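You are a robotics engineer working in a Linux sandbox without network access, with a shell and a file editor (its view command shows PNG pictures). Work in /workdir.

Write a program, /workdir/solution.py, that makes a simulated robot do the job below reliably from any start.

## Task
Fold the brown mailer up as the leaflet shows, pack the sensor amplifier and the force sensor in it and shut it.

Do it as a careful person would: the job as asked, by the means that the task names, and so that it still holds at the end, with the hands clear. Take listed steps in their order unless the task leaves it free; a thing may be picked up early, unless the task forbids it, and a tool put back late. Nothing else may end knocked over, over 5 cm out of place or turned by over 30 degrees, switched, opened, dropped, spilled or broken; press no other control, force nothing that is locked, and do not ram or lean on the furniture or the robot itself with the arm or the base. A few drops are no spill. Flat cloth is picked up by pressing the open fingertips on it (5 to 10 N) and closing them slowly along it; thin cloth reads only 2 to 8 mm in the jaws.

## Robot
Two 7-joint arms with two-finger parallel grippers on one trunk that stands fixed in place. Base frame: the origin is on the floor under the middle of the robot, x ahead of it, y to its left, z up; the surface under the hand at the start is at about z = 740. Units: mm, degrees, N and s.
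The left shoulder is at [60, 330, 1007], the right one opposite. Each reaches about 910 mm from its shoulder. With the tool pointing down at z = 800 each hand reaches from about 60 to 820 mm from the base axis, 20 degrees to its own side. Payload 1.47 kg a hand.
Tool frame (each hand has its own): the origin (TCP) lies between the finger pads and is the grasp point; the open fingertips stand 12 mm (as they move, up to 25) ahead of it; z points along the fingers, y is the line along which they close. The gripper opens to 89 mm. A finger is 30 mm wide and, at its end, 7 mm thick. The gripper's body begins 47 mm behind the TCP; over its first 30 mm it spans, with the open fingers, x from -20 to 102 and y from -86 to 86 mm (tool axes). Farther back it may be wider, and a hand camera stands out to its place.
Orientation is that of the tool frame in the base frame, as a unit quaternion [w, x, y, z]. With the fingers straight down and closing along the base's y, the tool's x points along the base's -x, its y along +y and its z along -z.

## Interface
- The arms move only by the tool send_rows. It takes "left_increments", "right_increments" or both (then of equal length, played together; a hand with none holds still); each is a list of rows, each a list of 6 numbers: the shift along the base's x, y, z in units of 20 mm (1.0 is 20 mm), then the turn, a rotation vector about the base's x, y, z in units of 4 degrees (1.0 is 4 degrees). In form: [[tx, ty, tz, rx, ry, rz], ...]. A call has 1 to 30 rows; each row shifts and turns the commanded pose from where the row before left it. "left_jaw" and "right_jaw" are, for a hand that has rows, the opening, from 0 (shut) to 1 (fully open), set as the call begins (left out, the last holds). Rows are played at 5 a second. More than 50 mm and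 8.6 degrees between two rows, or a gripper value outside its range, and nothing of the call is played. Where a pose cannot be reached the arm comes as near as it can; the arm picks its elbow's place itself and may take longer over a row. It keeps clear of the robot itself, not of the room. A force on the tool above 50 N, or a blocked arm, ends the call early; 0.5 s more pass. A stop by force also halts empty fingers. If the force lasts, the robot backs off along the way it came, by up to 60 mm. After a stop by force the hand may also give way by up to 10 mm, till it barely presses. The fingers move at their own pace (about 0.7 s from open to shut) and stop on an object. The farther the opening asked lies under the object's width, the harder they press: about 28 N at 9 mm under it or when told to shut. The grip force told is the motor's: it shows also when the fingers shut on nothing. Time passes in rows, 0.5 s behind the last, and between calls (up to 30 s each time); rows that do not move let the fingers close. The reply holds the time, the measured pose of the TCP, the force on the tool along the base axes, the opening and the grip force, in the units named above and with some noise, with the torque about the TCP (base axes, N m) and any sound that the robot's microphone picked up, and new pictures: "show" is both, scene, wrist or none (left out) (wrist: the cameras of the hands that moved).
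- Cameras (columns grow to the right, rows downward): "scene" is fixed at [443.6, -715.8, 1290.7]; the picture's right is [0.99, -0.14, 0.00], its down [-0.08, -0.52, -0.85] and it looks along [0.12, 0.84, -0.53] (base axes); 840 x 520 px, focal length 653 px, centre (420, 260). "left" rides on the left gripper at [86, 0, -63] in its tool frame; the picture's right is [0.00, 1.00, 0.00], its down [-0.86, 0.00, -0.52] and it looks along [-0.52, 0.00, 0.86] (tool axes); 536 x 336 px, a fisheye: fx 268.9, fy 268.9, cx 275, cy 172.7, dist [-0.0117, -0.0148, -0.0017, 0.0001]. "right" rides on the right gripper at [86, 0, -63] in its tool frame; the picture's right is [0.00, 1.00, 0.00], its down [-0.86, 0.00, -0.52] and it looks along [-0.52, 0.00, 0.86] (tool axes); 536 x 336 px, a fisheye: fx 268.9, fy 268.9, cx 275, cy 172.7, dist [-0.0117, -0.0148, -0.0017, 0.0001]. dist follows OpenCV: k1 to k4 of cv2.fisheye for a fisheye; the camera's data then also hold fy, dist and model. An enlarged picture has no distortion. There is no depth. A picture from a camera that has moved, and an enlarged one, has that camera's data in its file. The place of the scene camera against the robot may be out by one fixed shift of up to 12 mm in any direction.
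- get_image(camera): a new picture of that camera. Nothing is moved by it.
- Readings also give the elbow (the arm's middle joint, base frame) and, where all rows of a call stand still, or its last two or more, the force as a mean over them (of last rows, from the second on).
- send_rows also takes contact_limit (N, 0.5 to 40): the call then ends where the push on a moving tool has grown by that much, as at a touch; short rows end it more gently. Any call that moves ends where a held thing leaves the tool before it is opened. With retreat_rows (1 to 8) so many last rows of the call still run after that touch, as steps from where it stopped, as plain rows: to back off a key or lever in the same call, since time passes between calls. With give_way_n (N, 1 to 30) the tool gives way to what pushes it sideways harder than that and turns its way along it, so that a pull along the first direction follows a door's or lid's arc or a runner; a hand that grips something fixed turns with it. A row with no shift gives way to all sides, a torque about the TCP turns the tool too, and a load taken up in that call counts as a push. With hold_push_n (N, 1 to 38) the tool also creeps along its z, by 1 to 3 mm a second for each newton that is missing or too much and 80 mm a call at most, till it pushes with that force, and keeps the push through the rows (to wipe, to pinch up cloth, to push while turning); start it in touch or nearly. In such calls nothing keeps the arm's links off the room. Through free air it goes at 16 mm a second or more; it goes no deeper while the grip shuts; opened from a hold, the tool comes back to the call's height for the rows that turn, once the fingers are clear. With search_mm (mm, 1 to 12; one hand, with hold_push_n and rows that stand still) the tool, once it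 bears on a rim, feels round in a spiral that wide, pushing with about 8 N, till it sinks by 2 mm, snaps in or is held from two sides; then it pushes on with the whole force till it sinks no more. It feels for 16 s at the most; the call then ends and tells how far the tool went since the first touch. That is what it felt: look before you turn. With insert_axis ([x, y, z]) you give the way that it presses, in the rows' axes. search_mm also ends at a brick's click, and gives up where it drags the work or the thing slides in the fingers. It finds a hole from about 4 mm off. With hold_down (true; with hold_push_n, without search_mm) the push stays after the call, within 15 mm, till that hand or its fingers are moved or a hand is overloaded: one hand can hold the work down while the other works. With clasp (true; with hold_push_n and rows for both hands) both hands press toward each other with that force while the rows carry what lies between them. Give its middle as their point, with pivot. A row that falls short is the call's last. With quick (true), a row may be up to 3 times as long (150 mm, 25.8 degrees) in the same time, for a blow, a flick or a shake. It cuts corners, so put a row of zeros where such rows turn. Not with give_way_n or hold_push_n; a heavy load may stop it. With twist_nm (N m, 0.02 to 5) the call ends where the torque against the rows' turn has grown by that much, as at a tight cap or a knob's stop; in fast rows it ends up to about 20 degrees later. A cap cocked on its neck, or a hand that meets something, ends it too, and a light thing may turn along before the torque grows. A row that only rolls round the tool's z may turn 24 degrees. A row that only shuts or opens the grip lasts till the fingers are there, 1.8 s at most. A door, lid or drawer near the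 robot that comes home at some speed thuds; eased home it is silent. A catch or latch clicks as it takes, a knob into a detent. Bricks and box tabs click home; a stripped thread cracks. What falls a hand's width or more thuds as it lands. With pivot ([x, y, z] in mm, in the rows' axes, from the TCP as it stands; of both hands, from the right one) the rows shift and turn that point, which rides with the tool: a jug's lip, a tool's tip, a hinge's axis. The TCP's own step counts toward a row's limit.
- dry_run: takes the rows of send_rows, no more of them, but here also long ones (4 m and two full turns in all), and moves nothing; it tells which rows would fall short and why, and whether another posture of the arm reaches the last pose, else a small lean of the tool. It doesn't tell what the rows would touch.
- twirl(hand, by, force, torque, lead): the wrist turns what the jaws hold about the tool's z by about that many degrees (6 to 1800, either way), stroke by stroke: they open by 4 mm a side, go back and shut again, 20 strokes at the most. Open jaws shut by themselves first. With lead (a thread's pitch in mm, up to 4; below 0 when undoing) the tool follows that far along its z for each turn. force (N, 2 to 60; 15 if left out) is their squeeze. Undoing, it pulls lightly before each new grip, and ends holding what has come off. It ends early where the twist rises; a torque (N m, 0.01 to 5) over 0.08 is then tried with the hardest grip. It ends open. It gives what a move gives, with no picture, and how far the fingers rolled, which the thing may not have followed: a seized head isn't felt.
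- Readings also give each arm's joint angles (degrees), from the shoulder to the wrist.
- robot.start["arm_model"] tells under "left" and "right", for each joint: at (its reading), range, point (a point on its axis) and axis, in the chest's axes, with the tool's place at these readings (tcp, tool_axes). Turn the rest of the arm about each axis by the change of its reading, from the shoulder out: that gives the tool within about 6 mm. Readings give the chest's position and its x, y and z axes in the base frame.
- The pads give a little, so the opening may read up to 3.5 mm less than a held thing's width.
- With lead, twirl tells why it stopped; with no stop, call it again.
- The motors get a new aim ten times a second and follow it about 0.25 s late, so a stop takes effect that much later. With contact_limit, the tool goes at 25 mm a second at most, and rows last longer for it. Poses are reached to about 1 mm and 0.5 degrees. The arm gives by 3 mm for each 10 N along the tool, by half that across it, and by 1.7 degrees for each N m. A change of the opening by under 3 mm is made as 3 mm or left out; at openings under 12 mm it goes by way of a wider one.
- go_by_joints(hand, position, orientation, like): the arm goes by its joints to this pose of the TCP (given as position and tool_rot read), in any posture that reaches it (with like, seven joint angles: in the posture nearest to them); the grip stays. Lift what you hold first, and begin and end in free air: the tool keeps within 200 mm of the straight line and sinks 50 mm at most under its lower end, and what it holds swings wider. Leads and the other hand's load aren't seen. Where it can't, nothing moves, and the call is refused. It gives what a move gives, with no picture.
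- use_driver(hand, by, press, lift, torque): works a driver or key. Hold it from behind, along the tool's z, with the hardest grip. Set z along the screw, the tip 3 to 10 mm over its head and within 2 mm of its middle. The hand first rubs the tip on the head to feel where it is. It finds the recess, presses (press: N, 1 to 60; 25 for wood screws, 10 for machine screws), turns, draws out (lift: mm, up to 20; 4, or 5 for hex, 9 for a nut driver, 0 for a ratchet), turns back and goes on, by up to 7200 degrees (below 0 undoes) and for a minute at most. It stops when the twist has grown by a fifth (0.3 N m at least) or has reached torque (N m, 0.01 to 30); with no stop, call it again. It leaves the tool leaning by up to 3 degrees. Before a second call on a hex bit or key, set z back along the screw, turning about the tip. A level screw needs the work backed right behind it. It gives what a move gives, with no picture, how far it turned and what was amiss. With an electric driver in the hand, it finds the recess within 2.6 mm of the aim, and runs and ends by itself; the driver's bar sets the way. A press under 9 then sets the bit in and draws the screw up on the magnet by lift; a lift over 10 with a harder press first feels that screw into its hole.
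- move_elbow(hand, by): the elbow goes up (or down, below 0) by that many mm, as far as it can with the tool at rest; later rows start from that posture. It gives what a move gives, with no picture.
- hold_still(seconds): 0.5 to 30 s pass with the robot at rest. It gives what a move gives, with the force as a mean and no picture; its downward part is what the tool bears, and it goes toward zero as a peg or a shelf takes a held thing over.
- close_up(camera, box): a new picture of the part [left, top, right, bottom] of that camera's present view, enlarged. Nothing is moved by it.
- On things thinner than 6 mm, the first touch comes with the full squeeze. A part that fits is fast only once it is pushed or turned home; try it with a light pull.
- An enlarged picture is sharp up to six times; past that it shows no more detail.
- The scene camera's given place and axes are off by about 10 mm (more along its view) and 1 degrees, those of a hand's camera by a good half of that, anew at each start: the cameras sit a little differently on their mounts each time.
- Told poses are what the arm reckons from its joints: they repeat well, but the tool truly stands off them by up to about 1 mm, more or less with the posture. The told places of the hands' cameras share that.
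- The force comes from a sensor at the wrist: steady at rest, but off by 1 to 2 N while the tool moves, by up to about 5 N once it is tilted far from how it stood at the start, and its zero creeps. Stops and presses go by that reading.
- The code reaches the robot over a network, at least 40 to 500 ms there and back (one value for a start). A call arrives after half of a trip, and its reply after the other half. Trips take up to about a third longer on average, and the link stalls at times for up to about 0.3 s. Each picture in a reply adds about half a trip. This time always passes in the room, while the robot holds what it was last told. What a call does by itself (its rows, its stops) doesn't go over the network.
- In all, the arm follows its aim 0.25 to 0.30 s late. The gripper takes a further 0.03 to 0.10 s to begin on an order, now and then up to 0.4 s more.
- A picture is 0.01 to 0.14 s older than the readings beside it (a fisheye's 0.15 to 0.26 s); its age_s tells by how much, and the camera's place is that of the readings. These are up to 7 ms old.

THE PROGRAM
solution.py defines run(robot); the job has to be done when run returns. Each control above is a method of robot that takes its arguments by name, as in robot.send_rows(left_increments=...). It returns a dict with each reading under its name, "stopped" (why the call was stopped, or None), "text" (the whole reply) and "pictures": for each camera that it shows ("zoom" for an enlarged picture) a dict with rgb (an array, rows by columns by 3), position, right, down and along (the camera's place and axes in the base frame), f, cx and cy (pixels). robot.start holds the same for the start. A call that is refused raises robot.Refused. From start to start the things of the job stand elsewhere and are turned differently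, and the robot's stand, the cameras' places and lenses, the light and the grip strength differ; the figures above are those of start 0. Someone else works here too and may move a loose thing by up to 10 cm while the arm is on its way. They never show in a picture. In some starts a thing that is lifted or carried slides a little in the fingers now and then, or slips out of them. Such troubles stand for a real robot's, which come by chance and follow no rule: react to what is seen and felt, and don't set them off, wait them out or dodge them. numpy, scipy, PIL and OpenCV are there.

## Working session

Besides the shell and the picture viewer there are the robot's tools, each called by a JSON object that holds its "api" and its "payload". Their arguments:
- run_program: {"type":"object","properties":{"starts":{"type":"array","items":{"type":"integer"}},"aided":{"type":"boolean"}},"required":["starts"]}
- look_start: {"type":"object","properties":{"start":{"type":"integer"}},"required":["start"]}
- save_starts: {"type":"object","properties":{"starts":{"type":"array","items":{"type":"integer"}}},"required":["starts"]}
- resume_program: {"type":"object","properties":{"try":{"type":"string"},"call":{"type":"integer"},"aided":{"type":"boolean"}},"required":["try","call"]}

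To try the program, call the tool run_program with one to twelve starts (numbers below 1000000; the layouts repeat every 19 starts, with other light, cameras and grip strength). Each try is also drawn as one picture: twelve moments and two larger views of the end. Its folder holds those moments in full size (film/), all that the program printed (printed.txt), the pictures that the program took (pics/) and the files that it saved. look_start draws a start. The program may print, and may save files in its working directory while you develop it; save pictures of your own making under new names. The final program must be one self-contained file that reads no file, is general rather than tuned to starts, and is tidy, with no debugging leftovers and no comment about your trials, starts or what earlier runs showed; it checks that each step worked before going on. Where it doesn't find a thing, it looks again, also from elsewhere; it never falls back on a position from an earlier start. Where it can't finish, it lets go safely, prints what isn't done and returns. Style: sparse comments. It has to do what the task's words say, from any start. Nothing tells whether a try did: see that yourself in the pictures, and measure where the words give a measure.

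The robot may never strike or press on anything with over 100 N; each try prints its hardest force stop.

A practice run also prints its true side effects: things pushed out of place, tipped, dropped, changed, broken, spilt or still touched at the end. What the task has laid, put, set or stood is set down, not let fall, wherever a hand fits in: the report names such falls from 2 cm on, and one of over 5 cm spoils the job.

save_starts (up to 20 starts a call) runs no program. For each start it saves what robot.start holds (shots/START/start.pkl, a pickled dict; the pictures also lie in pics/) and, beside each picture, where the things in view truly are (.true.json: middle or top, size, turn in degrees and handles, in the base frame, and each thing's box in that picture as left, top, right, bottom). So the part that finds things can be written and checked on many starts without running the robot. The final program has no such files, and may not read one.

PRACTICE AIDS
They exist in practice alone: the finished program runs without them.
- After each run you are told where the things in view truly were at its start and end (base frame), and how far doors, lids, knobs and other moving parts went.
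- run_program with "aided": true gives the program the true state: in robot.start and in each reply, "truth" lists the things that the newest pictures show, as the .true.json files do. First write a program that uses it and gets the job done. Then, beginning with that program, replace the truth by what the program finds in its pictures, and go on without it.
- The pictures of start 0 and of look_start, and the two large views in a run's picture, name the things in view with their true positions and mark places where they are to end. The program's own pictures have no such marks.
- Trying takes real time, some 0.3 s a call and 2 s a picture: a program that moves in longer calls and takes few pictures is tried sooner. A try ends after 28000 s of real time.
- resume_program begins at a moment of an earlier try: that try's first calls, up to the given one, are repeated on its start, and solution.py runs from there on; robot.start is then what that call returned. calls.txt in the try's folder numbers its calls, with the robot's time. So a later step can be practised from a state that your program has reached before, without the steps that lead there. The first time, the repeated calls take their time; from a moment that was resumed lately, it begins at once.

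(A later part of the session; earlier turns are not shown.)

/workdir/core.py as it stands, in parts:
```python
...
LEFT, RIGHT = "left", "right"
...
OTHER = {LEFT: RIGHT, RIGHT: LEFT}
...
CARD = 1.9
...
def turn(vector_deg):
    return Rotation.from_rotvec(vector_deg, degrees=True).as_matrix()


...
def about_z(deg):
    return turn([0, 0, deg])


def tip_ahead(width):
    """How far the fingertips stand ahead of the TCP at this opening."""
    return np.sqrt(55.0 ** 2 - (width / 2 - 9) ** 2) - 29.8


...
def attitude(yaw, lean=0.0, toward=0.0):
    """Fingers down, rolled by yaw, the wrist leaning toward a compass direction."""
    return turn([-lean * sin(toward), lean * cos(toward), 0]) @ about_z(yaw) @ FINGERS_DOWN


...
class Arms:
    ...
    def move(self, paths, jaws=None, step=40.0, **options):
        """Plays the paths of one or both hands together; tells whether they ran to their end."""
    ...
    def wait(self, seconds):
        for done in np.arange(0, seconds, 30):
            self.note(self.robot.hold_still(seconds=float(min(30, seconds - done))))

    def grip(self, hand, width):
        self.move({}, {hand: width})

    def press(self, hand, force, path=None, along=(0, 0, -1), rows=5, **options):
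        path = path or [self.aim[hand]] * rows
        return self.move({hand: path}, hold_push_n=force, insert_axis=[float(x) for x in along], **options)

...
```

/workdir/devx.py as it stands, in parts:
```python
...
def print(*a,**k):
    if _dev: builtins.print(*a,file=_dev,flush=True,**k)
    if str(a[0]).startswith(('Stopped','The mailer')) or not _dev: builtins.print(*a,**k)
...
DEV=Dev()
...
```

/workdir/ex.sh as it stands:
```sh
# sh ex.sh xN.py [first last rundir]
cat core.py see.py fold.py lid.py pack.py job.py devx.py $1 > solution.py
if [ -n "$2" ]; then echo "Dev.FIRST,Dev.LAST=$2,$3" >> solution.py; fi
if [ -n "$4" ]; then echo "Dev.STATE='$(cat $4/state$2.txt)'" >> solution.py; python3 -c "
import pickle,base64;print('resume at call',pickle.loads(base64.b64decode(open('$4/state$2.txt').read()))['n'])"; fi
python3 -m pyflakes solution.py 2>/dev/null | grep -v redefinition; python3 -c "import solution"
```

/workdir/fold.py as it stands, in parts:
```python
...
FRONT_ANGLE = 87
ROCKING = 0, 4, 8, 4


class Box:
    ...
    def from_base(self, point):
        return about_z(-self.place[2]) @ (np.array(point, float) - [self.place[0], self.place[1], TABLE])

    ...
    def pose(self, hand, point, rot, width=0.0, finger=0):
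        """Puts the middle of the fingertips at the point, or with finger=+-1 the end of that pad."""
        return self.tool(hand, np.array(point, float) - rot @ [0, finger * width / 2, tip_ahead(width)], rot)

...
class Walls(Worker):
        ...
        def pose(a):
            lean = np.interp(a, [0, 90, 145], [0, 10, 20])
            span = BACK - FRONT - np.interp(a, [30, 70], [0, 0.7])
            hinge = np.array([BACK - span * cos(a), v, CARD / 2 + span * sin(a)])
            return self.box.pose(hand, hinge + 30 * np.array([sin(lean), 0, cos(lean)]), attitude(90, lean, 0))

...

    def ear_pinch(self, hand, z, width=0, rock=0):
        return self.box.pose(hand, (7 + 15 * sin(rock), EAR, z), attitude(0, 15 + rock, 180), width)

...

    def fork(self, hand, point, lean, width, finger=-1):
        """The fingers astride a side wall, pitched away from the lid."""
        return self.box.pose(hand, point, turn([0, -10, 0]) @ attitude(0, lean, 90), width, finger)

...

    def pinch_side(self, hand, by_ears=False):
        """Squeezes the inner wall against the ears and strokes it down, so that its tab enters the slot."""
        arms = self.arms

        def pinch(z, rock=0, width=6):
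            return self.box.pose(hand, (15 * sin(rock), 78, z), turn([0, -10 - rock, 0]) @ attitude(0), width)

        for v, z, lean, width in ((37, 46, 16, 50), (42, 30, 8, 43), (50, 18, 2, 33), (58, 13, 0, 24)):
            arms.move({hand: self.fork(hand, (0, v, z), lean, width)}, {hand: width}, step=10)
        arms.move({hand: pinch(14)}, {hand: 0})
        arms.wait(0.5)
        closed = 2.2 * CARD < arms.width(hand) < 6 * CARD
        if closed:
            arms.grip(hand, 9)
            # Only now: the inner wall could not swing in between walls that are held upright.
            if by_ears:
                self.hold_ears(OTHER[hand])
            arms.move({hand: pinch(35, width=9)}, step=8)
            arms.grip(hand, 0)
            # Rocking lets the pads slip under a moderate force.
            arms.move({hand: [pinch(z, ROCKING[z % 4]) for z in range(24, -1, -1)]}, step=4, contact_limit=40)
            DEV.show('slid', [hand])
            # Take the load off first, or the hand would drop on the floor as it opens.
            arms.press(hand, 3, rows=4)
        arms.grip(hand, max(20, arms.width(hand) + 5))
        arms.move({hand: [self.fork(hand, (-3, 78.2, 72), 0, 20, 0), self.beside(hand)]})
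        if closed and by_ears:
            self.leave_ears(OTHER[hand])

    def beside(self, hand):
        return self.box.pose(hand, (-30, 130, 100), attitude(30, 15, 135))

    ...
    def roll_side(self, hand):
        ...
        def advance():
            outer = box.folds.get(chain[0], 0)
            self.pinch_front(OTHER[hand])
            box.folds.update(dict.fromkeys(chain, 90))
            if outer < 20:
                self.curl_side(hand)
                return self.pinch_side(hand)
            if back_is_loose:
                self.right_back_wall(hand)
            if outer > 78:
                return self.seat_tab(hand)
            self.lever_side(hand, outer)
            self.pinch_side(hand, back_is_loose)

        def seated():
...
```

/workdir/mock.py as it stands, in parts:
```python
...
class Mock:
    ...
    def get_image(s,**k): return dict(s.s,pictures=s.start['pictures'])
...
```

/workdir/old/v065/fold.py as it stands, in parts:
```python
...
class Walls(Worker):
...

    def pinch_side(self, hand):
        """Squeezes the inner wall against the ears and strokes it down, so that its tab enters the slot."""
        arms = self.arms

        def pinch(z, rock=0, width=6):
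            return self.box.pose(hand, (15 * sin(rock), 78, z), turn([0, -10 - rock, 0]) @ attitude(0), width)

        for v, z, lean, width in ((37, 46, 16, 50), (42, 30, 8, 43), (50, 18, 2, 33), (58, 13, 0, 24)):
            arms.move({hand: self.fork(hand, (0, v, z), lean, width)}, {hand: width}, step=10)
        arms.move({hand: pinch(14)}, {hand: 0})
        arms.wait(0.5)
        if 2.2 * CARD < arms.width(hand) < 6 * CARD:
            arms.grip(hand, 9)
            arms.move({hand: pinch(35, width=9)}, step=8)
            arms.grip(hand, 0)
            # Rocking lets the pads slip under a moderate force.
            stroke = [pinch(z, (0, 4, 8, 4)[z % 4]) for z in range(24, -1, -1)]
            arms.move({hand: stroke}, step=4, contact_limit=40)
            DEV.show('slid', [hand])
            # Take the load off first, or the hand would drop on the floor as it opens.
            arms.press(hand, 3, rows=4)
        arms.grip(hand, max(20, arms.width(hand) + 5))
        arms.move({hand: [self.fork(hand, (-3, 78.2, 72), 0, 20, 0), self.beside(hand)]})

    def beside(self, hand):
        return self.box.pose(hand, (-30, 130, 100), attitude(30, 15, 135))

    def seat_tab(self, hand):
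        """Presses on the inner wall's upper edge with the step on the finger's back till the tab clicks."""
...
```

```bash
cd /workdir && python3 - <<'E'
s=open('fold.py').read()
s=s.replace("ROCKING = 0, 4, 8, 4\n","")
a=s.index("    def ear_pinch("); b=s.index("    def fork(self")
s=s[:a]+s[b:]
a=s.index("    def pinch_side("); b=s.index("    def beside(")
s=s[:a]+'''    def pinch_side(self, hand):
        """Squeezes the inner wall against the ears and presses it down with the palm, so that its tab enters the slot."""
        arms = self.arms

        def pinch(u, z, pitch, width=9):
            return self.box.pose(hand, (u, 78, z), turn([0, -pitch, 0]) @ attitude(0), width)

        for v, z, lean, width in ((37, 46, 16, 50), (42, 30, 8, 43), (50, 18, 2, 33), (58, 13, 0, 24)):
            arms.move({hand: self.fork(hand, (0, v, z), lean, width)}, {hand: width}, step=10)
        arms.move({hand: pinch(0, 14, 10, 6)}, {hand: 0})
        arms.wait(0.5)
        if 2.2 * CARD < arms.width(hand) < 6 * CARD:
            arms.grip(hand, 9)
            arms.move({hand: [pinch(10, 26, 20), pinch(27, 26, 40)]}, step=8)
            # A light grip keeps the tab over its slot and still lets the inner wall slide.
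            arms.grip(hand, 4)
            for force in (10, 24):
                arms.press(hand, force, rows=6)
            DEV.show('slid', [hand])
            arms.press(hand, 24, rows=2, jaws={hand: 9})
            DEV.show('slid', [hand])
            arms.press(hand, 3, rows=4)
            arms.move({hand: pinch(22, 35, 35, 20)}, {hand: 20})
        else:
            arms.grip(hand, max(20, arms.width(hand) + 5))
        arms.move({hand: [self.fork(hand, (-3, 78.2, 72), 0, 20, 0), self.beside(hand)]})

'''+s[b:]
s=s.replace("            self.pinch_side(hand, back_is_loose)\n","            self.pinch_side(hand)\n")
open('fold.py','w').write(s)
E
cat > x17.py <<'E'
NAMES=lambda hand:[hand+' '+n for n in ('outer wall','wall top','inner wall')]+['back wall']
def angs(tag,hand,names):
    s=DEV;s.fresh={};want=['brown mailer '+n for n in names]
    for c in (OTHER[hand],'scene'):
        s.get_image(camera=c)
        if all(w in s.fresh for w in want[:2]): break
    p,R=s.a.pose(hand);w=s.a.width(hand);q=s.box.from_base(p+tip_ahead(w)*R[:,2])
    print('  @%d'%s.n,tag,[s.fresh[w]['now'] if w in s.fresh else None for w in want],q,'F',about_z(-s.box.place[2])@s.a.force(hand),'w',w,'g',s.a.reading[hand+'_grasp_force'])
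def show(tag='',hands=(LEFT,RIGHT),f=DEV.show):
    if tag in('slid','seat'): angs(tag,hands[0],NAMES(hands[0]))
    else: f(tag,hands)
DEV.show=show
def pinch_side(self,hand,f=Walls.pinch_side):
    f(self,hand)
    angs('after',hand,NAMES(hand))
Walls.pinch_side=pinch_side
E
sed -n '/def roll_side/,$p' fold.py; sh ex.sh x17.py 0 3
```

```text
    def roll_side(self, hand):
        """Rolls the side wall over the ears, until its tab has clicked into the slot."""
        arms, box, clicks = self.arms, self.box, self.arms.clicks
        chain = [hand + " " + name for name in ("outer", "top", "inner")]
        back_is_loose = OTHER[hand] + " outer" not in box.folds

        def advance():
            outer = box.folds.get(chain[0], 0)
            self.pinch_front(OTHER[hand])
            box.folds.update(dict.fromkeys(chain, 90))
            if outer < 20:
                self.curl_side(hand)
                return self.pinch_side(hand)
            if back_is_loose:
                self.right_back_wall(hand)
            if outer > 78:
                return self.seat_tab(hand)
            self.lever_side(hand, outer)
            self.pinch_side(hand)

        def seated():
            if arms.clicks > clicks:
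                box.folds.update(dict.fromkeys(["front", "back", hand + " front ear", hand + " back ear"], 88.5))
            self.measure([hand], (chain[0], "lid") if arms.clicks > clicks else (*chain, "back", "lid"))
            return arms.clicks > clicks and box.folds[chain[0]] > 78

        self.repeat(advance, seated, "the %s wall's tab would not click in" % hand, 10)
        box.folds.update(dict.fromkeys(chain, 90))
        self.unpinch(OTHER[hand])
```

{"api": "run_program", "payload": {"starts": [114,107,130,131,132,133,134,135], "aided": true}}

```text
start 114: the program ran to its end; ended at 683 s after 397 calls; force stops 0; side effects: none; picture: runs/076_start114/film.png
truly, at the start (base frame, mm): brown mailer middle [522.0, -78.0, 741.0], turned -71.0 degrees; sensor amplifier middle [643.0, 229.0, 748.0], turned -108.0 degrees; brown mailer inside top [526.0, -76.0, 742.0], turned -71.0 degrees; force sensor middle [613.0, -271.0, 750.0], turned 84.0 degrees; brown mailer right front ear middle [486.0, -194.0, 741.0], turned to -0.0 degrees (shut 90.0, open 0.0); brown mailer front wall middle [452.0, -102.0, 741.0], turned to -0.0 degrees (shut 90.0, open 0.0); brown mailer right outer wall middle [559.0, -181.0, 741.0], turned to -0.0 degrees (shut 90.0, open 0.0); brown mailer right wall top middle [569.0, -211.0, 741.0], turned to -0.0 degrees (shut 90.0, open 0.0); brown mailer right inner wall middle [579.0, -240.0, 741.0], turned to -0.0 degrees (shut 90.0, open 0.0); brown mailer left inner wall middle [465.0, 85.0, 741.0], turned to -0.0 degrees (shut 90.0, open 0.0); brown mailer left front ear middle [421.0, -9.0, 741.0], turned to -0.0 degrees (shut 90.0, open 0.0); brown mailer left wall top middle [476.0, 56.0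, 741.0], turned to -0.0 degrees (shut 90.0, open 0.0); brown mailer right back ear middle [624.0, -146.0, 741.0], turned to 0.0 degrees (shut 90.0, open 0.0); brown mailer left outer wall middle [486.0, 26.0, 741.0], turned to -0.0 degrees (shut 90.0, open 0.0); brown mailer back wall middle [593.0, -53.0, 741.0], turned to 0.0 degrees (shut 90.0, open 0.0); brown mailer left back ear middle [559.0, 39.0, 741.0], turned to 0.0 degrees (shut 90.0, open 0.0)
truly, at the end (base frame, mm): brown mailer middle [468.0, -79.0, 741.0], turned -91.0 degrees; sensor amplifier middle [431.0, 336.0, 748.0], turned -180.0 degrees; brown mailer inside top [472.0, -79.0, 742.0], turned -91.0 degrees; force sensor middle [641.0, -290.0, 749.0], turned 78.0 degrees; brown mailer left lid wing middle [515.0, 14.0, 844.0], turned to -0.0 degrees (shut 90.0, open 0.0); brown mailer right lid wing middle [513.0, -174.0, 844.0], turned to 1.3 degrees (shut 90.0, open 0.0); brown mailer right wall top middle [467.0, -158.0, 799.0], turned to 95.1 degrees (shut 90.0, open 0.0); brown mailer left wall top middle [468.0, -1.0, 799.0], turned to 95.1 degrees (shut 90.0, open 0.0); brown mailer right outer wall middle [467.0, -160.0, 770.0], turned to 89.5 degrees (shut 90.0, open 0.0); brown mailer right inner wall middle [467.0, -155.0, 770.0], turned to 84.2 degrees (shut 90.0, open 0.0); brown mailer left outer wall middle [468.0, 2.0, 770.0], turned to 89.5 degrees (shut 90.0, open 0.0); brown mailer left inner wall middle [468.0, -3.0, 770.0], turned to 84.2 degrees (shut 90.0, open 0.0); brown mailer right back ear middle [493.0, -158.0, 768.0], turned to 89.4 degrees (shut 90.0, open 0.0); brown mailer left front ear middle [442.0, -1.0, 769.0], turned to 89.4 degrees (shut 90.0, open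 0.0); brown mailer left back ear middle [495.0, -1.0, 768.0], turned to 89.4 degrees (shut 90.0, open 0.0); brown mailer tuck flap middle [515.0, -80.0, 915.0], turned to 0.4 degrees (shut 90.0, open 0.0)
truly, parts that move: brown mailer right front ear turns from 90 (shut) to 0 (open) degrees: -0 at the start, -3.9 to 145.7 on the way, 89.4 at the end; brown mailer front wall turns from 90 (shut) to 0 (open) degrees: -0 at the start, -32.7 to 141.2 on the way, 89 at the end; brown mailer right outer wall turns from 90 (shut) to 0 (open) degrees: -0 at the start, -3.4 to 90.5 on the way, 89.5 at the end; brown mailer right wall top turns from 90 (shut) to 0 (open) degrees: -0 at the start, -0.1 to 96.4 on the way, 95.1 at the end; brown mailer right inner wall turns from 90 (shut) to 0 (open) degrees: -0 at the start, -0.1 to 116.6 on the way, 84.2 at the end; brown mailer left inner wall turns from 90 (shut) to 0 (open) degrees: -0 at the start, -0 to 105.8 on the way, 84.2 at the end; brown mailer left front ear turns from 90 (shut) to 0 (open) degrees: -0 at the start, -4.1 to 146.9 on the way, 89.4 at the end; brown mailer left wall top turns from 90 (shut) to 0 (open) degrees: -0 at the start, -0 to 103.7 on the way, 95.1 at the end
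The mailer is folded, packed and shut.

start 107: the program ran to its end; ended at 576 s after 349 calls; force stops 0; side effects: none; picture: runs/076_start107/film.png
truly, at the start (base frame, mm): brown mailer middle [432.0, -19.0, 741.0], turned -77.0 degrees; sensor amplifier middle [646.0, 254.0, 748.0], turned 34.0 degrees; brown mailer inside top [436.0, -18.0, 742.0], turned -77.0 degrees; force sensor middle [668.0, -140.0, 749.0], turned -80.0 degrees; brown mailer right inner wall middle [471.0, -186.0, 741.0], turned to -0.0 degrees (shut 90.0, open 0.0); brown mailer right wall top middle [464.0, -156.0, 741.0], turned to -0.0 degrees (shut 90.0, open 0.0); brown mailer right front ear middle [383.0, -131.0, 741.0], turned to -0.0 degrees (shut 90.0, open 0.0); brown mailer right outer wall middle [457.0, -126.0, 741.0], turned to -0.0 degrees (shut 90.0, open 0.0); brown mailer left inner wall middle [392.0, 149.0, 741.0], turned to -0.0 degrees (shut 90.0, open 0.0); brown mailer right back ear middle [525.0, -98.0, 741.0], turned to 0.0 degrees (shut 90.0, open 0.0); brown mailer left wall top middle [399.0, 119.0, 741.0], turned to -0.0 degrees (shut 90.0, open 0.0); brown mailer left back ear middle [481.0, 94.0, 741.0], turned to 0.0 degrees (shut 90.0, open 0.0); brown mailer left lid wing middle [556.0, 107.0, 741.0], turned to 0.0 degrees (shut 90.0, open 0.0); brown mailer front wall middle [359.0, -36.0, 741.0], turned to 0.0 degrees (shut 90.0, open 0.0); brown mailer left outer wall middle [407.0, 88.0, 741.0], turned to -0.0 degrees (shut 90.0, open 0.0); end cap middle [573.0, 450.0, 747.0], turned -90.0 degrees
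truly, at the end (base frame, mm): brown mailer middle [467.0, -55.0, 741.0], turned -90.0 degrees; sensor amplifier middle [439.0, 321.0, 748.0], turned 0.0 degrees; brown mailer inside top [471.0, -55.0, 742.0], turned -90.0 degrees; force sensor middle [683.0, -164.0, 749.0], turned -97.0 degrees; brown mailer left lid wing middle [515.0, 39.0, 844.0], turned to -0.0 degrees (shut 90.0, open 0.0); brown mailer right lid wing middle [514.0, -149.0, 844.0], turned to 1.3 degrees (shut 90.0, open 0.0); brown mailer right wall top middle [467.0, -134.0, 799.0], turned to 87.0 degrees (shut 90.0, open 0.0); brown mailer left wall top middle [468.0, 24.0, 799.0], turned to 95.2 degrees (shut 90.0, open 0.0); brown mailer right outer wall middle [467.0, -136.0, 770.0], turned to 89.5 degrees (shut 90.0, open 0.0); brown mailer right inner wall middle [467.0, -131.0, 771.0], turned to 92.3 degrees (shut 90.0, open 0.0); brown mailer left outer wall middle [468.0, 26.0, 770.0], turned to 89.5 degrees (shut 90.0, open 0.0); brown mailer right back ear middle [494.0, -134.0, 768.0], turned to 89.4 degrees (shut 90.0, open 0.0); brown mailer left inner wall middle [468.0, 21.0, 770.0], turned to 84.1 degrees (shut 90.0, open 0.0); brown mailer left back ear middle [494.0, 23.0, 768.0], turned to 89.4 degrees (shut 90.0, open 0.0); brown mailer left front ear middle [441.0, 24.0, 769.0], turned to 89.4 degrees (shut 90.0, open 0.0); brown mailer tuck flap middle [515.0, -55.0, 915.0], turned to 0.4 degrees (shut 90.0, open 0.0)
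truly, parts that move: brown mailer right inner wall turns from 90 (shut) to 0 (open) degrees: -0 at the start, -0 to 113.9 on the way, 92.3 at the end; brown mailer right wall top turns from 90 (shut) to 0 (open) degrees: -0 at the start, -0 to 87.4 on the way, 87 at the end; brown mailer right front ear turns from 90 (shut) to 0 (open) degrees: -0 at the start, -4.5 to 143.5 on the way, 89.4 at the end; brown mailer right outer wall turns from 90 (shut) to 0 (open) degrees: -0 at the start, -3.1 to 90.5 on the way, 89.5 at the end; brown mailer left inner wall turns from 90 (shut) to 0 (open) degrees: -0 at the start, -0 to 106 on the way, 84.1 at the end; brown mailer right back ear turns from 90 (shut) to 0 (open) degrees: 0 at the start, 0 to 144.7 on the way, 89.4 at the end; brown mailer left wall top turns from 90 (shut) to 0 (open) degrees: -0 at the start, -0 to 103.6 on the way, 95.2 at the end; brown mailer left back ear turns from 90 (shut) to 0 (open) degrees: 0 at the start, -1.1 to 142.4 on the way, 89.4 at the end
The mailer is folded, packed and shut.

start 130: the program ran to its end; ended at 588 s after 309 calls; force stops 0; side effects: none; picture: runs/076_start130/film.png
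truly, at the start (base frame, mm): brown mailer middle [488.0, -111.0, 741.0], turned -111.0 degrees; sensor amplifier middle [635.0, 189.0, 748.0], turned -123.0 degrees; brown mailer inside top [492.0, -112.0, 742.0], turned -111.0 degrees; force sensor middle [664.0, -219.0, 751.0], turned -12.0 degrees; brown mailer left inner wall middle [551.0, 49.0, 741.0], turned to -0.0 degrees (shut 90.0, open 0.0); brown mailer left wall top middle [540.0, 21.0, 741.0], turned to -0.0 degrees (shut 90.0, open 0.0); brown mailer left front ear middle [456.0, 7.0, 741.0], turned to -0.0 degrees (shut 90.0, open 0.0); brown mailer left outer wall middle [528.0, -8.0, 741.0], turned to -0.0 degrees (shut 90.0, open 0.0); brown mailer right wall top middle [437.0, -242.0, 741.0], turned to -0.0 degrees (shut 90.0, open 0.0); brown mailer right outer wall middle [448.0, -213.0, 741.0], turned to 0.0 degrees (shut 90.0, open 0.0); brown mailer right front ear middle [384.0, -176.0, 741.0], turned to 0.0 degrees (shut 90.0, open 0.0); brown mailer right inner wall middle [426.0, -271.0, 741.0], turned to -0.0 degrees (shut 90.0, open 0.0); brown mailer left back ear middle [592.0, -46.0, 741.0], turned to 0.0 degrees (shut 90.0, open 0.0); brown mailer right back ear middle [521.0, -229.0, 741.0], turned to 0.0 degrees (shut 90.0, open 0.0); brown mailer front wall middle [419.0, -84.0, 741.0], turned to -0.0 degrees (shut 90.0, open 0.0); brown mailer back wall middle [558.0, -138.0, 741.0], turned to -0.0 degrees (shut 90.0, open 0.0)
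truly, at the end (base frame, mm): brown mailer middle [469.0, -54.0, 741.0], turned -90.0 degrees; sensor amplifier middle [433.0, 321.0, 748.0], turned 180.0 degrees; brown mailer inside top [473.0, -54.0, 742.0], turned -90.0 degrees; force sensor middle [641.0, -249.0, 749.0], turned -15.0 degrees; brown mailer left lid wing middle [517.0, 39.0, 844.0], turned to 0.0 degrees (shut 90.0, open 0.0); brown mailer right lid wing middle [516.0, -148.0, 844.0], turned to 1.3 degrees (shut 90.0, open 0.0); brown mailer right wall top middle [469.0, -133.0, 799.0], turned to 86.9 degrees (shut 90.0, open 0.0); brown mailer left wall top middle [470.0, 24.0, 799.0], turned to 95.0 degrees (shut 90.0, open 0.0); brown mailer right outer wall middle [469.0, -135.0, 770.0], turned to 89.5 degrees (shut 90.0, open 0.0); brown mailer right inner wall middle [469.0, -130.0, 771.0], turned to 92.4 degrees (shut 90.0, open 0.0); brown mailer left outer wall middle [470.0, 27.0, 770.0], turned to 89.5 degrees (shut 90.0, open 0.0); brown mailer left inner wall middle [470.0, 21.0, 770.0], turned to 84.2 degrees (shut 90.0, open 0.0); brown mailer right back ear middle [495.0, -133.0, 768.0], turned to 89.4 degrees (shut 90.0, open 0.0); brown mailer left back ear middle [496.0, 24.0, 768.0], turned to 89.4 degrees (shut 90.0, open 0.0); brown mailer left front ear middle [443.0, 24.0, 769.0], turned to 89.4 degrees (shut 90.0, open 0.0); brown mailer tuck flap middle [518.0, -55.0, 914.0], turned to 0.4 degrees (shut 90.0, open 0.0)
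truly, parts that move: brown mailer left inner wall turns from 90 (shut) to 0 (open) degrees: -0 at the start, -0 to 105.6 on the way, 84.2 at the end; brown mailer left wall top turns from 90 (shut) to 0 (open) degrees: -0 at the start, -0 to 103.7 on the way, 95 at the end; brown mailer left front ear turns from 90 (shut) to 0 (open) degrees: -0 at the start, -4.7 to 142.8 on the way, 89.4 at the end; brown mailer left outer wall turns from 90 (shut) to 0 (open) degrees: -0 at the start, -2.9 to 90.5 on the way, 89.5 at the end; brown mailer right wall top turns from 90 (shut) to 0 (open) degrees: -0 at the start, -0 to 87 on the way, 86.9 at the end; brown mailer right outer wall turns from 90 (shut) to 0 (open) degrees: 0 at the start, -3 to 90.5 on the way, 89.5 at the end; brown mailer right front ear turns from 90 (shut) to 0 (open) degrees: 0 at the start, -4.6 to 142 on the way, 89.4 at the end; brown mailer right inner wall turns from 90 (shut) to 0 (open) degrees: -0 at the start, -0 to 106.1 on the way, 92.4 at the end
The mailer is folded, packed and shut.

start 131: the program ran to its end; ended at 523 s after 314 calls; force stops 0; side effects: none; picture: runs/076_start131/film.png
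truly, at the start (base frame, mm): brown mailer middle [517.0, 63.0, 741.0], turned -96.0 degrees; sensor amplifier middle [739.0, 337.0, 748.0], turned -39.0 degrees; brown mailer inside top [521.0, 63.0, 742.0], turned -96.0 degrees; force sensor middle [666.0, -116.0, 749.0], turned 62.0 degrees; brass cam middle [582.0, -677.0, 751.0], turned -117.0 degrees; lobed disc middle [593.0, -594.0, 745.0], turned -70.0 degrees; cam bearing middle [653.0, -675.0, 745.0], turned -90.0 degrees; output flange middle [683.0, -600.0, 767.0], turned -90.0 degrees; drive housing middle [623.0, -800.0, 783.0], turned -90.0 degrees; drive cover middle [648.0, -479.0, 749.0], turned -115.0 degrees; steel roller middle [578.0, -931.0, 760.0], turned -90.0 degrees; steel roller middle [618.0, -931.0, 760.0], turned -90.0 degrees; steel roller middle [578.0, -967.0, 760.0], turned -90.0 degrees; steel roller middle [618.0, -967.0, 760.0], turned -90.0 degrees; holder base middle [628.0, 650.0, 806.0], turned -90.0 degrees; red bridge middle [578.0, 480.0, 745.0], turned -75.0 degrees
truly, at the end (base frame, mm): brown mailer middle [468.0, -54.0, 741.0], turned -91.0 degrees; sensor amplifier middle [597.0, 336.0, 748.0], turned 180.0 degrees; brown mailer inside top [472.0, -54.0, 742.0], turned -91.0 degrees; force sensor middle [688.0, -165.0, 749.0], turned 42.0 degrees; brown mailer left lid wing middle [516.0, 39.0, 844.0], turned to -0.0 degrees (shut 90.0, open 0.0); brown mailer right lid wing middle [513.0, -148.0, 844.0], turned to 1.3 degrees (shut 90.0, open 0.0); brown mailer right wall top middle [467.0, -133.0, 799.0], turned to 95.1 degrees (shut 90.0, open 0.0); brown mailer left wall top middle [469.0, 25.0, 799.0], turned to 95.0 degrees (shut 90.0, open 0.0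); brown mailer right outer wall middle [467.0, -135.0, 770.0], turned to 89.5 degrees (shut 90.0, open 0.0); brown mailer right inner wall middle [467.0, -130.0, 770.0], turned to 84.2 degrees (shut 90.0, open 0.0); brown mailer left outer wall middle [469.0, 27.0, 770.0], turned to 89.5 degrees (shut 90.0, open 0.0); brown mailer left inner wall middle [469.0, 22.0, 770.0], turned to 84.2 degrees (shut 90.0, open 0.0); brown mailer right back ear middle [493.0, -133.0, 768.0], turned to 89.4 degrees (shut 90.0, open 0.0); brown mailer left back ear middle [495.0, 24.0, 768.0], turned to 89.4 degrees (shut 90.0, open 0.0); brown mailer left front ear middle [442.0, 25.0, 769.0], turned to 89.4 degrees (shut 90.0, open 0.0); brown mailer tuck flap middle [515.0, -55.0, 915.0], turned to 0.5 degrees (shut 90.0, open 0.0)
truly, parts that move: brown mailer right inner wall turns from 90 (shut) to 0 (open) degrees: -0 at the start, -0 to 108.9 on the way, 84.2 at the end; brown mailer right wall top turns from 90 (shut) to 0 (open) degrees: -0 at the start, -0 to 96.4 on the way, 95.1 at the end; brown mailer right outer wall turns from 90 (shut) to 0 (open) degrees: -0 at the start, -3.5 to 90.4 on the way, 89.5 at the end; brown mailer right front ear turns from 90 (shut) to 0 (open) degrees: -0 at the start, -5.5 to 142.8 on the way, 89.4 at the end; brown mailer right back ear turns from 90 (shut) to 0 (open) degrees: 0 at the start, 0 to 145.4 on the way, 89.4 at the end; brown mailer right lid wing turns from 90 (shut) to 0 (open) degrees: 0 at the start, 0 to 1.5 on the way, 1.3 at the end; brown mailer front wall turns from 90 (shut) to 0 (open) degrees: 0 at the start, -34.3 to 142.7 on the way, 89 at the end; brown mailer back wall turns from 90 (shut) to 0 (open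) degrees: -0 at the start, -0 to 90.9 on the way, 89.3 at the end
The mailer is folded, packed and shut.

start 132: the program ran to its end; ended at 581 s after 315 calls; force stops 0; side effects: none; picture: runs/076_start132/film.png
truly, at the start (base frame, mm): brown mailer middle [481.0, -159.0, 741.0], turned -55.0 degrees; sensor amplifier middle [522.0, 115.0, 748.0], turned 167.0 degrees; brown mailer inside top [485.0, -157.0, 742.0], turned -55.0 degrees; force sensor middle [650.0, -327.0, 749.0], turned 60.0 degrees; brown mailer left inner wall middle [384.0, -18.0, 741.0], turned to -0.0 degrees (shut 90.0, open 0.0); brown mailer left wall top middle [401.0, -43.0, 741.0], turned to -0.0 degrees (shut 90.0, open 0.0); brown mailer left outer wall middle [419.0, -69.0, 741.0], turned to -0.0 degrees (shut 90.0, open 0.0); brown mailer left back ear middle [486.0, -37.0, 741.0], turned to 0.0 degrees (shut 90.0, open 0.0); brown mailer front wall middle [420.0, -202.0, 741.0], turned to 0.0 degrees (shut 90.0, open 0.0); brown mailer right front ear middle [477.0, -282.0, 741.0], turned to -0.0 degrees (shut 90.0, open 0.0); brown mailer left front ear middle [365.0, -120.0, 741.0], turned to -0.0 degrees (shut 90.0, open 0.0); brown mailer left lid wing middle [551.0, 3.0, 741.0], turned to 0.0 degrees (shut 90.0, open 0.0); brown mailer right outer wall middle [544.0, -250.0, 741.0], turned to -0.0 degrees (shut 90.0, open 0.0); brown mailer right wall top middle [562.0, -276.0, 741.0], turned to -0.0 degrees (shut 90.0, open 0.0); brown mailer back wall middle [543.0, -117.0, 741.0], turned to -0.0 degrees (shut 90.0, open 0.0); brown mailer right inner wall middle [579.0, -301.0, 741.0], turned to -0.0 degrees (shut 90.0, open 0.0)
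truly, at the end (base frame, mm): brown mailer middle [470.0, -116.0, 741.0], turned -91.0 degrees; sensor amplifier middle [419.0, 384.0, 748.0], turned 180.0 degrees; brown mailer inside top [474.0, -116.0, 742.0], turned -91.0 degrees; force sensor middle [667.0, -325.0, 749.0], turned 59.0 degrees; brown mailer left lid wing middle [518.0, -23.0, 844.0], turned to -0.0 degrees (shut 90.0, open 0.0); brown mailer right lid wing middle [515.0, -210.0, 844.0], turned to 1.3 degrees (shut 90.0, open 0.0); brown mailer right wall top middle [469.0, -195.0, 799.0], turned to 86.9 degrees (shut 90.0, open 0.0); brown mailer left wall top middle [471.0, -37.0, 799.0], turned to 94.8 degrees (shut 90.0, open 0.0); brown mailer right outer wall middle [469.0, -197.0, 770.0], turned to 89.5 degrees (shut 90.0, open 0.0); brown mailer right inner wall middle [469.0, -192.0, 771.0], turned to 92.4 degrees (shut 90.0, open 0.0); brown mailer left outer wall middle [471.0, -35.0, 770.0], turned to 89.5 degrees (shut 90.0, open 0.0); brown mailer right back ear middle [495.0, -195.0, 768.0], turned to 89.4 degrees (shut 90.0, open 0.0); brown mailer left inner wall middle [471.0, -40.0, 770.0], turned to 84.4 degrees (shut 90.0, open 0.0); brown mailer left front ear middle [444.0, -37.0, 769.0], turned to 89.4 degrees (shut 90.0, open 0.0); brown mailer left back ear middle [497.0, -38.0, 768.0], turned to 89.4 degrees (shut 90.0, open 0.0); brown mailer tuck flap middle [518.0, -117.0, 914.0], turned to 0.5 degrees (shut 90.0, open 0.0)
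truly, parts that move: brown mailer left inner wall turns from 90 (shut) to 0 (open) degrees: -0 at the start, -0 to 106.2 on the way, 84.4 at the end; brown mailer left wall top turns from 90 (shut) to 0 (open) degrees: -0 at the start, -0 to 101.8 on the way, 94.8 at the end; brown mailer left outer wall turns from 90 (shut) to 0 (open) degrees: -0 at the start, -2.9 to 90.4 on the way, 89.5 at the end; brown mailer left back ear turns from 90 (shut) to 0 (open) degrees: 0 at the start, -1.1 to 145.1 on the way, 89.4 at the end; brown mailer front wall turns from 90 (shut) to 0 (open) degrees: 0 at the start, -34 to 142.5 on the way, 89 at the end; brown mailer right front ear turns from 90 (shut) to 0 (open) degrees: -0 at the start, -5.3 to 141.4 on the way, 89.4 at the end; brown mailer left front ear turns from 90 (shut) to 0 (open) degrees: -0 at the start, -5.3 to 143.1 on the way, 89.4 at the end; brown mailer left lid wing turns from 90 (shut) to 0 (open) degrees: 0 at the start, -0.3 to 0.3 on the way, -0 at the end
The mailer is folded, packed and shut.

start 133: the program ran to its end; ended at 560 s after 348 calls; force stops 0; side effects: none; picture: runs/076_start133/film.png
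truly, at the start (base frame, mm): brown mailer middle [522.0, -78.0, 741.0], turned -71.0 degrees; sensor amplifier middle [643.0, 229.0, 748.0], turned -108.0 degrees; brown mailer inside top [526.0, -76.0, 742.0], turned -71.0 degrees; force sensor middle [613.0, -271.0, 750.0], turned 84.0 degrees; brown mailer left inner wall middle [465.0, 85.0, 741.0], turned to -0.0 degrees (shut 90.0, open 0.0); brown mailer left wall top middle [476.0, 56.0, 741.0], turned to -0.0 degrees (shut 90.0, open 0.0); brown mailer left outer wall middle [486.0, 26.0, 741.0], turned to -0.0 degrees (shut 90.0, open 0.0); brown mailer right front ear middle [486.0, -194.0, 741.0], turned to -0.0 degrees (shut 90.0, open 0.0); brown mailer left front ear middle [421.0, -9.0, 741.0], turned to -0.0 degrees (shut 90.0, open 0.0); brown mailer left back ear middle [559.0, 39.0, 741.0], turned to 0.0 degrees (shut 90.0, open 0.0); brown mailer front wall middle [452.0, -102.0, 741.0], turned to -0.0 degrees (shut 90.0, open 0.0); red bridge middle [528.0, 330.0, 745.0], turned -75.0 degrees; brown mailer right outer wall middle [559.0, -181.0, 741.0], turned to -0.0 degrees (shut 90.0, open 0.0); brown mailer right wall top middle [569.0, -211.0, 741.0], turned to -0.0 degrees (shut 90.0, open 0.0); brown mailer left lid wing middle [632.0, 60.0, 741.0], turned to 0.0 degrees (shut 90.0, open 0.0); brown mailer right inner wall middle [579.0, -240.0, 741.0], turned to -0.0 degrees (shut 90.0, open 0.0)
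truly, at the end (base frame, mm): brown mailer middle [472.0, -82.0, 741.0], turned -91.0 degrees; sensor amplifier middle [429.0, 330.0, 748.0], turned 180.0 degrees; brown mailer inside top [476.0, -82.0, 742.0], turned -91.0 degrees; force sensor middle [639.0, -291.0, 749.0], turned 78.0 degrees; brown mailer left lid wing middle [521.0, 11.0, 844.0], turned to -0.0 degrees (shut 90.0, open 0.0); brown mailer right lid wing middle [516.0, -177.0, 844.0], turned to 1.2 degrees (shut 90.0, open 0.0); brown mailer right wall top middle [470.0, -161.0, 799.0], turned to 94.9 degrees (shut 90.0, open 0.0); brown mailer left wall top middle [474.0, -3.0, 799.0], turned to 95.0 degrees (shut 90.0, open 0.0); brown mailer right outer wall middle [470.0, -163.0, 770.0], turned to 89.5 degrees (shut 90.0, open 0.0); brown mailer right inner wall middle [470.0, -158.0, 770.0], turned to 84.3 degrees (shut 90.0, open 0.0); brown mailer left outer wall middle [474.0, -1.0, 770.0], turned to 89.5 degrees (shut 90.0, open 0.0); brown mailer right back ear middle [496.0, -161.0, 768.0], turned to 89.4 degrees (shut 90.0, open 0.0); brown mailer left inner wall middle [474.0, -6.0, 770.0], turned to 84.2 degrees (shut 90.0, open 0.0); brown mailer left front ear middle [447.0, -3.0, 768.0], turned to 89.4 degrees (shut 90.0, open 0.0); brown mailer left back ear middle [500.0, -4.0, 768.0], turned to 89.4 degrees (shut 90.0, open 0.0); brown mailer tuck flap middle [520.0, -83.0, 915.0], turned to 0.4 degrees (shut 90.0, open 0.0)
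truly, parts that move: brown mailer left inner wall turns from 90 (shut) to 0 (open) degrees: -0 at the start, -0 to 108 on the way, 84.2 at the end; brown mailer left wall top turns from 90 (shut) to 0 (open) degrees: -0 at the start, -0 to 102.9 on the way, 95 at the end; brown mailer left outer wall turns from 90 (shut) to 0 (open) degrees: -0 at the start, -2.7 to 90.4 on the way, 89.5 at the end; brown mailer right front ear turns from 90 (shut) to 0 (open) degrees: -0 at the start, -4.8 to 143.3 on the way, 89.4 at the end; brown mailer left front ear turns from 90 (shut) to 0 (open) degrees: -0 at the start, -4.9 to 142.4 on the way, 89.4 at the end; brown mailer left back ear turns from 90 (shut) to 0 (open) degrees: 0 at the start, -1.3 to 143.3 on the way, 89.4 at the end; brown mailer front wall turns from 90 (shut) to 0 (open) degrees: -0 at the start, -34.7 to 142.1 on the way, 89.1 at the end; brown mailer right outer wall turns from 90 (shut) to 0 (open) degrees: -0 at the start, -2.9 to 90.5 on the way, 89.5 at the end
The mailer is folded, packed and shut.

start 134: the program ran to its end; ended at 522 s after 264 calls; force stops 0; side effects: none; picture: runs/076_start134/film.png
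truly, at the start (base frame, mm): brown mailer middle [486.0, -100.0, 741.0], turned -88.0 degrees; sensor amplifier middle [630.0, 66.0, 748.0], turned -7.0 degrees; brown mailer inside top [490.0, -100.0, 742.0], turned -88.0 degrees; force sensor middle [676.0, -336.0, 749.0], turned 129.0 degrees; brown mailer right front ear middle [416.0, -201.0, 741.0], turned to -0.0 degrees (shut 90.0, open 0.0); brown mailer front wall middle [411.0, -103.0, 741.0], turned to 0.0 degrees (shut 90.0, open 0.0); brown mailer right wall top middle [490.0, -242.0, 741.0], turned to -0.0 degrees (shut 90.0, open 0.0); brown mailer right inner wall middle [491.0, -272.0, 741.0], turned to -0.0 degrees (shut 90.0, open 0.0); brown mailer right outer wall middle [489.0, -210.0, 741.0], turned to -0.0 degrees (shut 90.0, open 0.0); holder base middle [528.0, 450.0, 806.0], turned -90.0 degrees; brown mailer right back ear middle [562.0, -196.0, 741.0], turned to 0.0 degrees (shut 90.0, open 0.0); brown mailer left front ear middle [410.0, -4.0, 741.0], turned to -0.0 degrees (shut 90.0, open 0.0); brown mailer back wall middle [561.0, -98.0, 741.0], turned to -0.0 degrees (shut 90.0, open 0.0); brown mailer left outer wall middle [483.0, 10.0, 741.0], turned to -0.0 degrees (shut 90.0, open 0.0); red bridge middle [478.0, 280.0, 745.0], turned -75.0 degrees; brown mailer left wall top middle [482.0, 41.0, 741.0], turned to -0.0 degrees (shut 90.0, open 0.0)
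truly, at the end (base frame, mm): brown mailer middle [467.0, -116.0, 741.0], turned -91.0 degrees; sensor amplifier middle [665.0, 164.0, 748.0], turned 0.0 degrees; brown mailer inside top [471.0, -116.0, 742.0], turned -91.0 degrees; force sensor middle [676.0, -336.0, 749.0], turned 129.0 degrees; brown mailer left lid wing middle [516.0, -23.0, 844.0], turned to 0.1 degrees (shut 90.0, open 0.0); brown mailer right lid wing middle [513.0, -210.0, 844.0], turned to 1.3 degrees (shut 90.0, open 0.0); brown mailer right wall top middle [466.0, -194.0, 799.0], turned to 87.2 degrees (shut 90.0, open 0.0); brown mailer left wall top middle [468.0, -37.0, 799.0], turned to 95.1 degrees (shut 90.0, open 0.0); brown mailer right outer wall middle [466.0, -197.0, 770.0], turned to 89.5 degrees (shut 90.0, open 0.0); brown mailer right inner wall middle [466.0, -192.0, 771.0], turned to 92.0 degrees (shut 90.0, open 0.0); brown mailer left outer wall middle [468.0, -35.0, 770.0], turned to 89.5 degrees (shut 90.0, open 0.0); brown mailer right back ear middle [492.0, -195.0, 768.0], turned to 89.4 degrees (shut 90.0, open 0.0); brown mailer left inner wall middle [468.0, -40.0, 770.0], turned to 84.2 degrees (shut 90.0, open 0.0); brown mailer left back ear middle [495.0, -37.0, 768.0], turned to 89.4 degrees (shut 90.0, open 0.0); brown mailer left front ear middle [442.0, -37.0, 769.0], turned to 89.4 degrees (shut 90.0, open 0.0); brown mailer tuck flap middle [516.0, -116.0, 914.0], turned to 0.5 degrees (shut 90.0, open 0.0)
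truly, parts that move: brown mailer right front ear turns from 90 (shut) to 0 (open) degrees: -0 at the start, -5.5 to 142.7 on the way, 89.4 at the end; brown mailer front wall turns from 90 (shut) to 0 (open) degrees: 0 at the start, -33.5 to 142.7 on the way, 89 at the end; brown mailer right wall top turns from 90 (shut) to 0 (open) degrees: -0 at the start, -0 to 88.4 on the way, 87.2 at the end; brown mailer right inner wall turns from 90 (shut) to 0 (open) degrees: -0 at the start, -0 to 106.5 on the way, 92 at the end; brown mailer right outer wall turns from 90 (shut) to 0 (open) degrees: -0 at the start, -3 to 90.5 on the way, 89.5 at the end; brown mailer right back ear turns from 90 (shut) to 0 (open) degrees: 0 at the start, 0 to 145.7 on the way, 89.4 at the end; brown mailer left front ear turns from 90 (shut) to 0 (open) degrees: -0 at the start, -5.5 to 144.1 on the way, 89.4 at the end; brown mailer back wall turns from 90 (shut) to 0 (open) degrees: -0 at the start, -0 to 90.7 on the way, 89.3 at the end
The mailer is folded, packed and shut.

start 135: the program ran to its end; ended at 576 s after 323 calls; force stops 0; side effects: none; picture: runs/076_start135/film.png
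truly, at the start (base frame, mm): brown mailer middle [588.0, -48.0, 741.0], turned -128.0 degrees; sensor amplifier middle [712.0, 263.0, 748.0], turned 139.0 degrees; brown mailer inside top [592.0, -51.0, 742.0], turned -128.0 degrees; force sensor middle [705.0, -188.0, 751.0], turned 71.0 degrees; brown mailer right inner wall middle [482.0, -183.0, 741.0], turned to -0.0 degrees (shut 90.0, open 0.0); brown mailer right wall top middle [501.0, -159.0, 741.0], turned to -0.0 degrees (shut 90.0, open 0.0); brown mailer right outer wall middle [520.0, -135.0, 741.0], turned to 0.0 degrees (shut 90.0, open 0.0); brown mailer right front ear middle [470.0, -80.0, 741.0], turned to -0.0 degrees (shut 90.0, open 0.0); holder base middle [678.0, 600.0, 806.0], turned -90.0 degrees; brown mailer right back ear middle [585.0, -171.0, 741.0], turned to 0.0 degrees (shut 90.0, open 0.0); brown mailer front wall middle [530.0, -2.0, 741.0], turned to -0.0 degrees (shut 90.0, open 0.0); brown mailer right lid wing middle [648.0, -214.0, 741.0], turned to 0.0 degrees (shut 90.0, open 0.0); red bridge middle [628.0, 430.0, 745.0], turned -75.0 degrees; brown mailer back wall middle [647.0, -95.0, 741.0], turned to -0.0 degrees (shut 90.0, open 0.0); brown mailer lid middle [705.0, -140.0, 741.0], turned to -0.0 degrees (shut 90.0, open 0.0); end cap middle [723.0, 455.0, 747.0], turned -90.0 degrees
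truly, at the end (base frame, mm): brown mailer middle [511.0, -55.0, 741.0], turned -91.0 degrees; sensor amplifier middle [704.0, 265.0, 748.0], turned 0.0 degrees; brown mailer inside top [515.0, -55.0, 742.0], turned -91.0 degrees; force sensor middle [680.0, -215.0, 749.0], turned 88.0 degrees; brown mailer left lid wing middle [559.0, 38.0, 844.0], turned to -0.0 degrees (shut 90.0, open 0.0); brown mailer right lid wing middle [556.0, -150.0, 844.0], turned to 1.3 degrees (shut 90.0, open 0.0); brown mailer right wall top middle [510.0, -134.0, 799.0], turned to 95.0 degrees (shut 90.0, open 0.0); brown mailer left wall top middle [512.0, 23.0, 799.0], turned to 95.0 degrees (shut 90.0, open 0.0); brown mailer right outer wall middle [510.0, -136.0, 770.0], turned to 89.5 degrees (shut 90.0, open 0.0); brown mailer right inner wall middle [510.0, -131.0, 770.0], turned to 84.3 degrees (shut 90.0, open 0.0); brown mailer left outer wall middle [512.0, 26.0, 770.0], turned to 89.5 degrees (shut 90.0, open 0.0); brown mailer right back ear middle [536.0, -134.0, 768.0], turned to 89.4 degrees (shut 90.0, open 0.0); brown mailer left inner wall middle [512.0, 21.0, 770.0], turned to 84.3 degrees (shut 90.0, open 0.0); brown mailer left back ear middle [538.0, 23.0, 768.0], turned to 89.4 degrees (shut 90.0, open 0.0); brown mailer left front ear middle [485.0, 24.0, 769.0], turned to 89.4 degrees (shut 90.0, open 0.0); brown mailer tuck flap middle [559.0, -56.0, 915.0], turned to 0.4 degrees (shut 90.0, open 0.0)
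truly, parts that move: brown mailer right inner wall turns from 90 (shut) to 0 (open) degrees: -0 at the start, -0 to 108.8 on the way, 84.3 at the end; brown mailer right wall top turns from 90 (shut) to 0 (open) degrees: -0 at the start, -0 to 96.3 on the way, 95 at the end; brown mailer right outer wall turns from 90 (shut) to 0 (open) degrees: 0 at the start, -2.8 to 90.5 on the way, 89.5 at the end; brown mailer right front ear turns from 90 (shut) to 0 (open) degrees: -0 at the start, -5.5 to 142.3 on the way, 89.4 at the end; brown mailer right back ear turns from 90 (shut) to 0 (open) degrees: 0 at the start, 0 to 144.5 on the way, 89.4 at the end; brown mailer front wall turns from 90 (shut) to 0 (open) degrees: -0 at the start, -35.7 to 142.6 on the way, 89 at the end; brown mailer right lid wing turns from 90 (shut) to 0 (open) degrees: 0 at the start, 0 to 1.5 on the way, 1.3 at the end; brown mailer back wall turns from 90 (shut) to 0 (open) degrees: -0 at the start, -0.1 to 91.3 on the way, 89.4 at the end
The mailer is folded, packed and shut.
```

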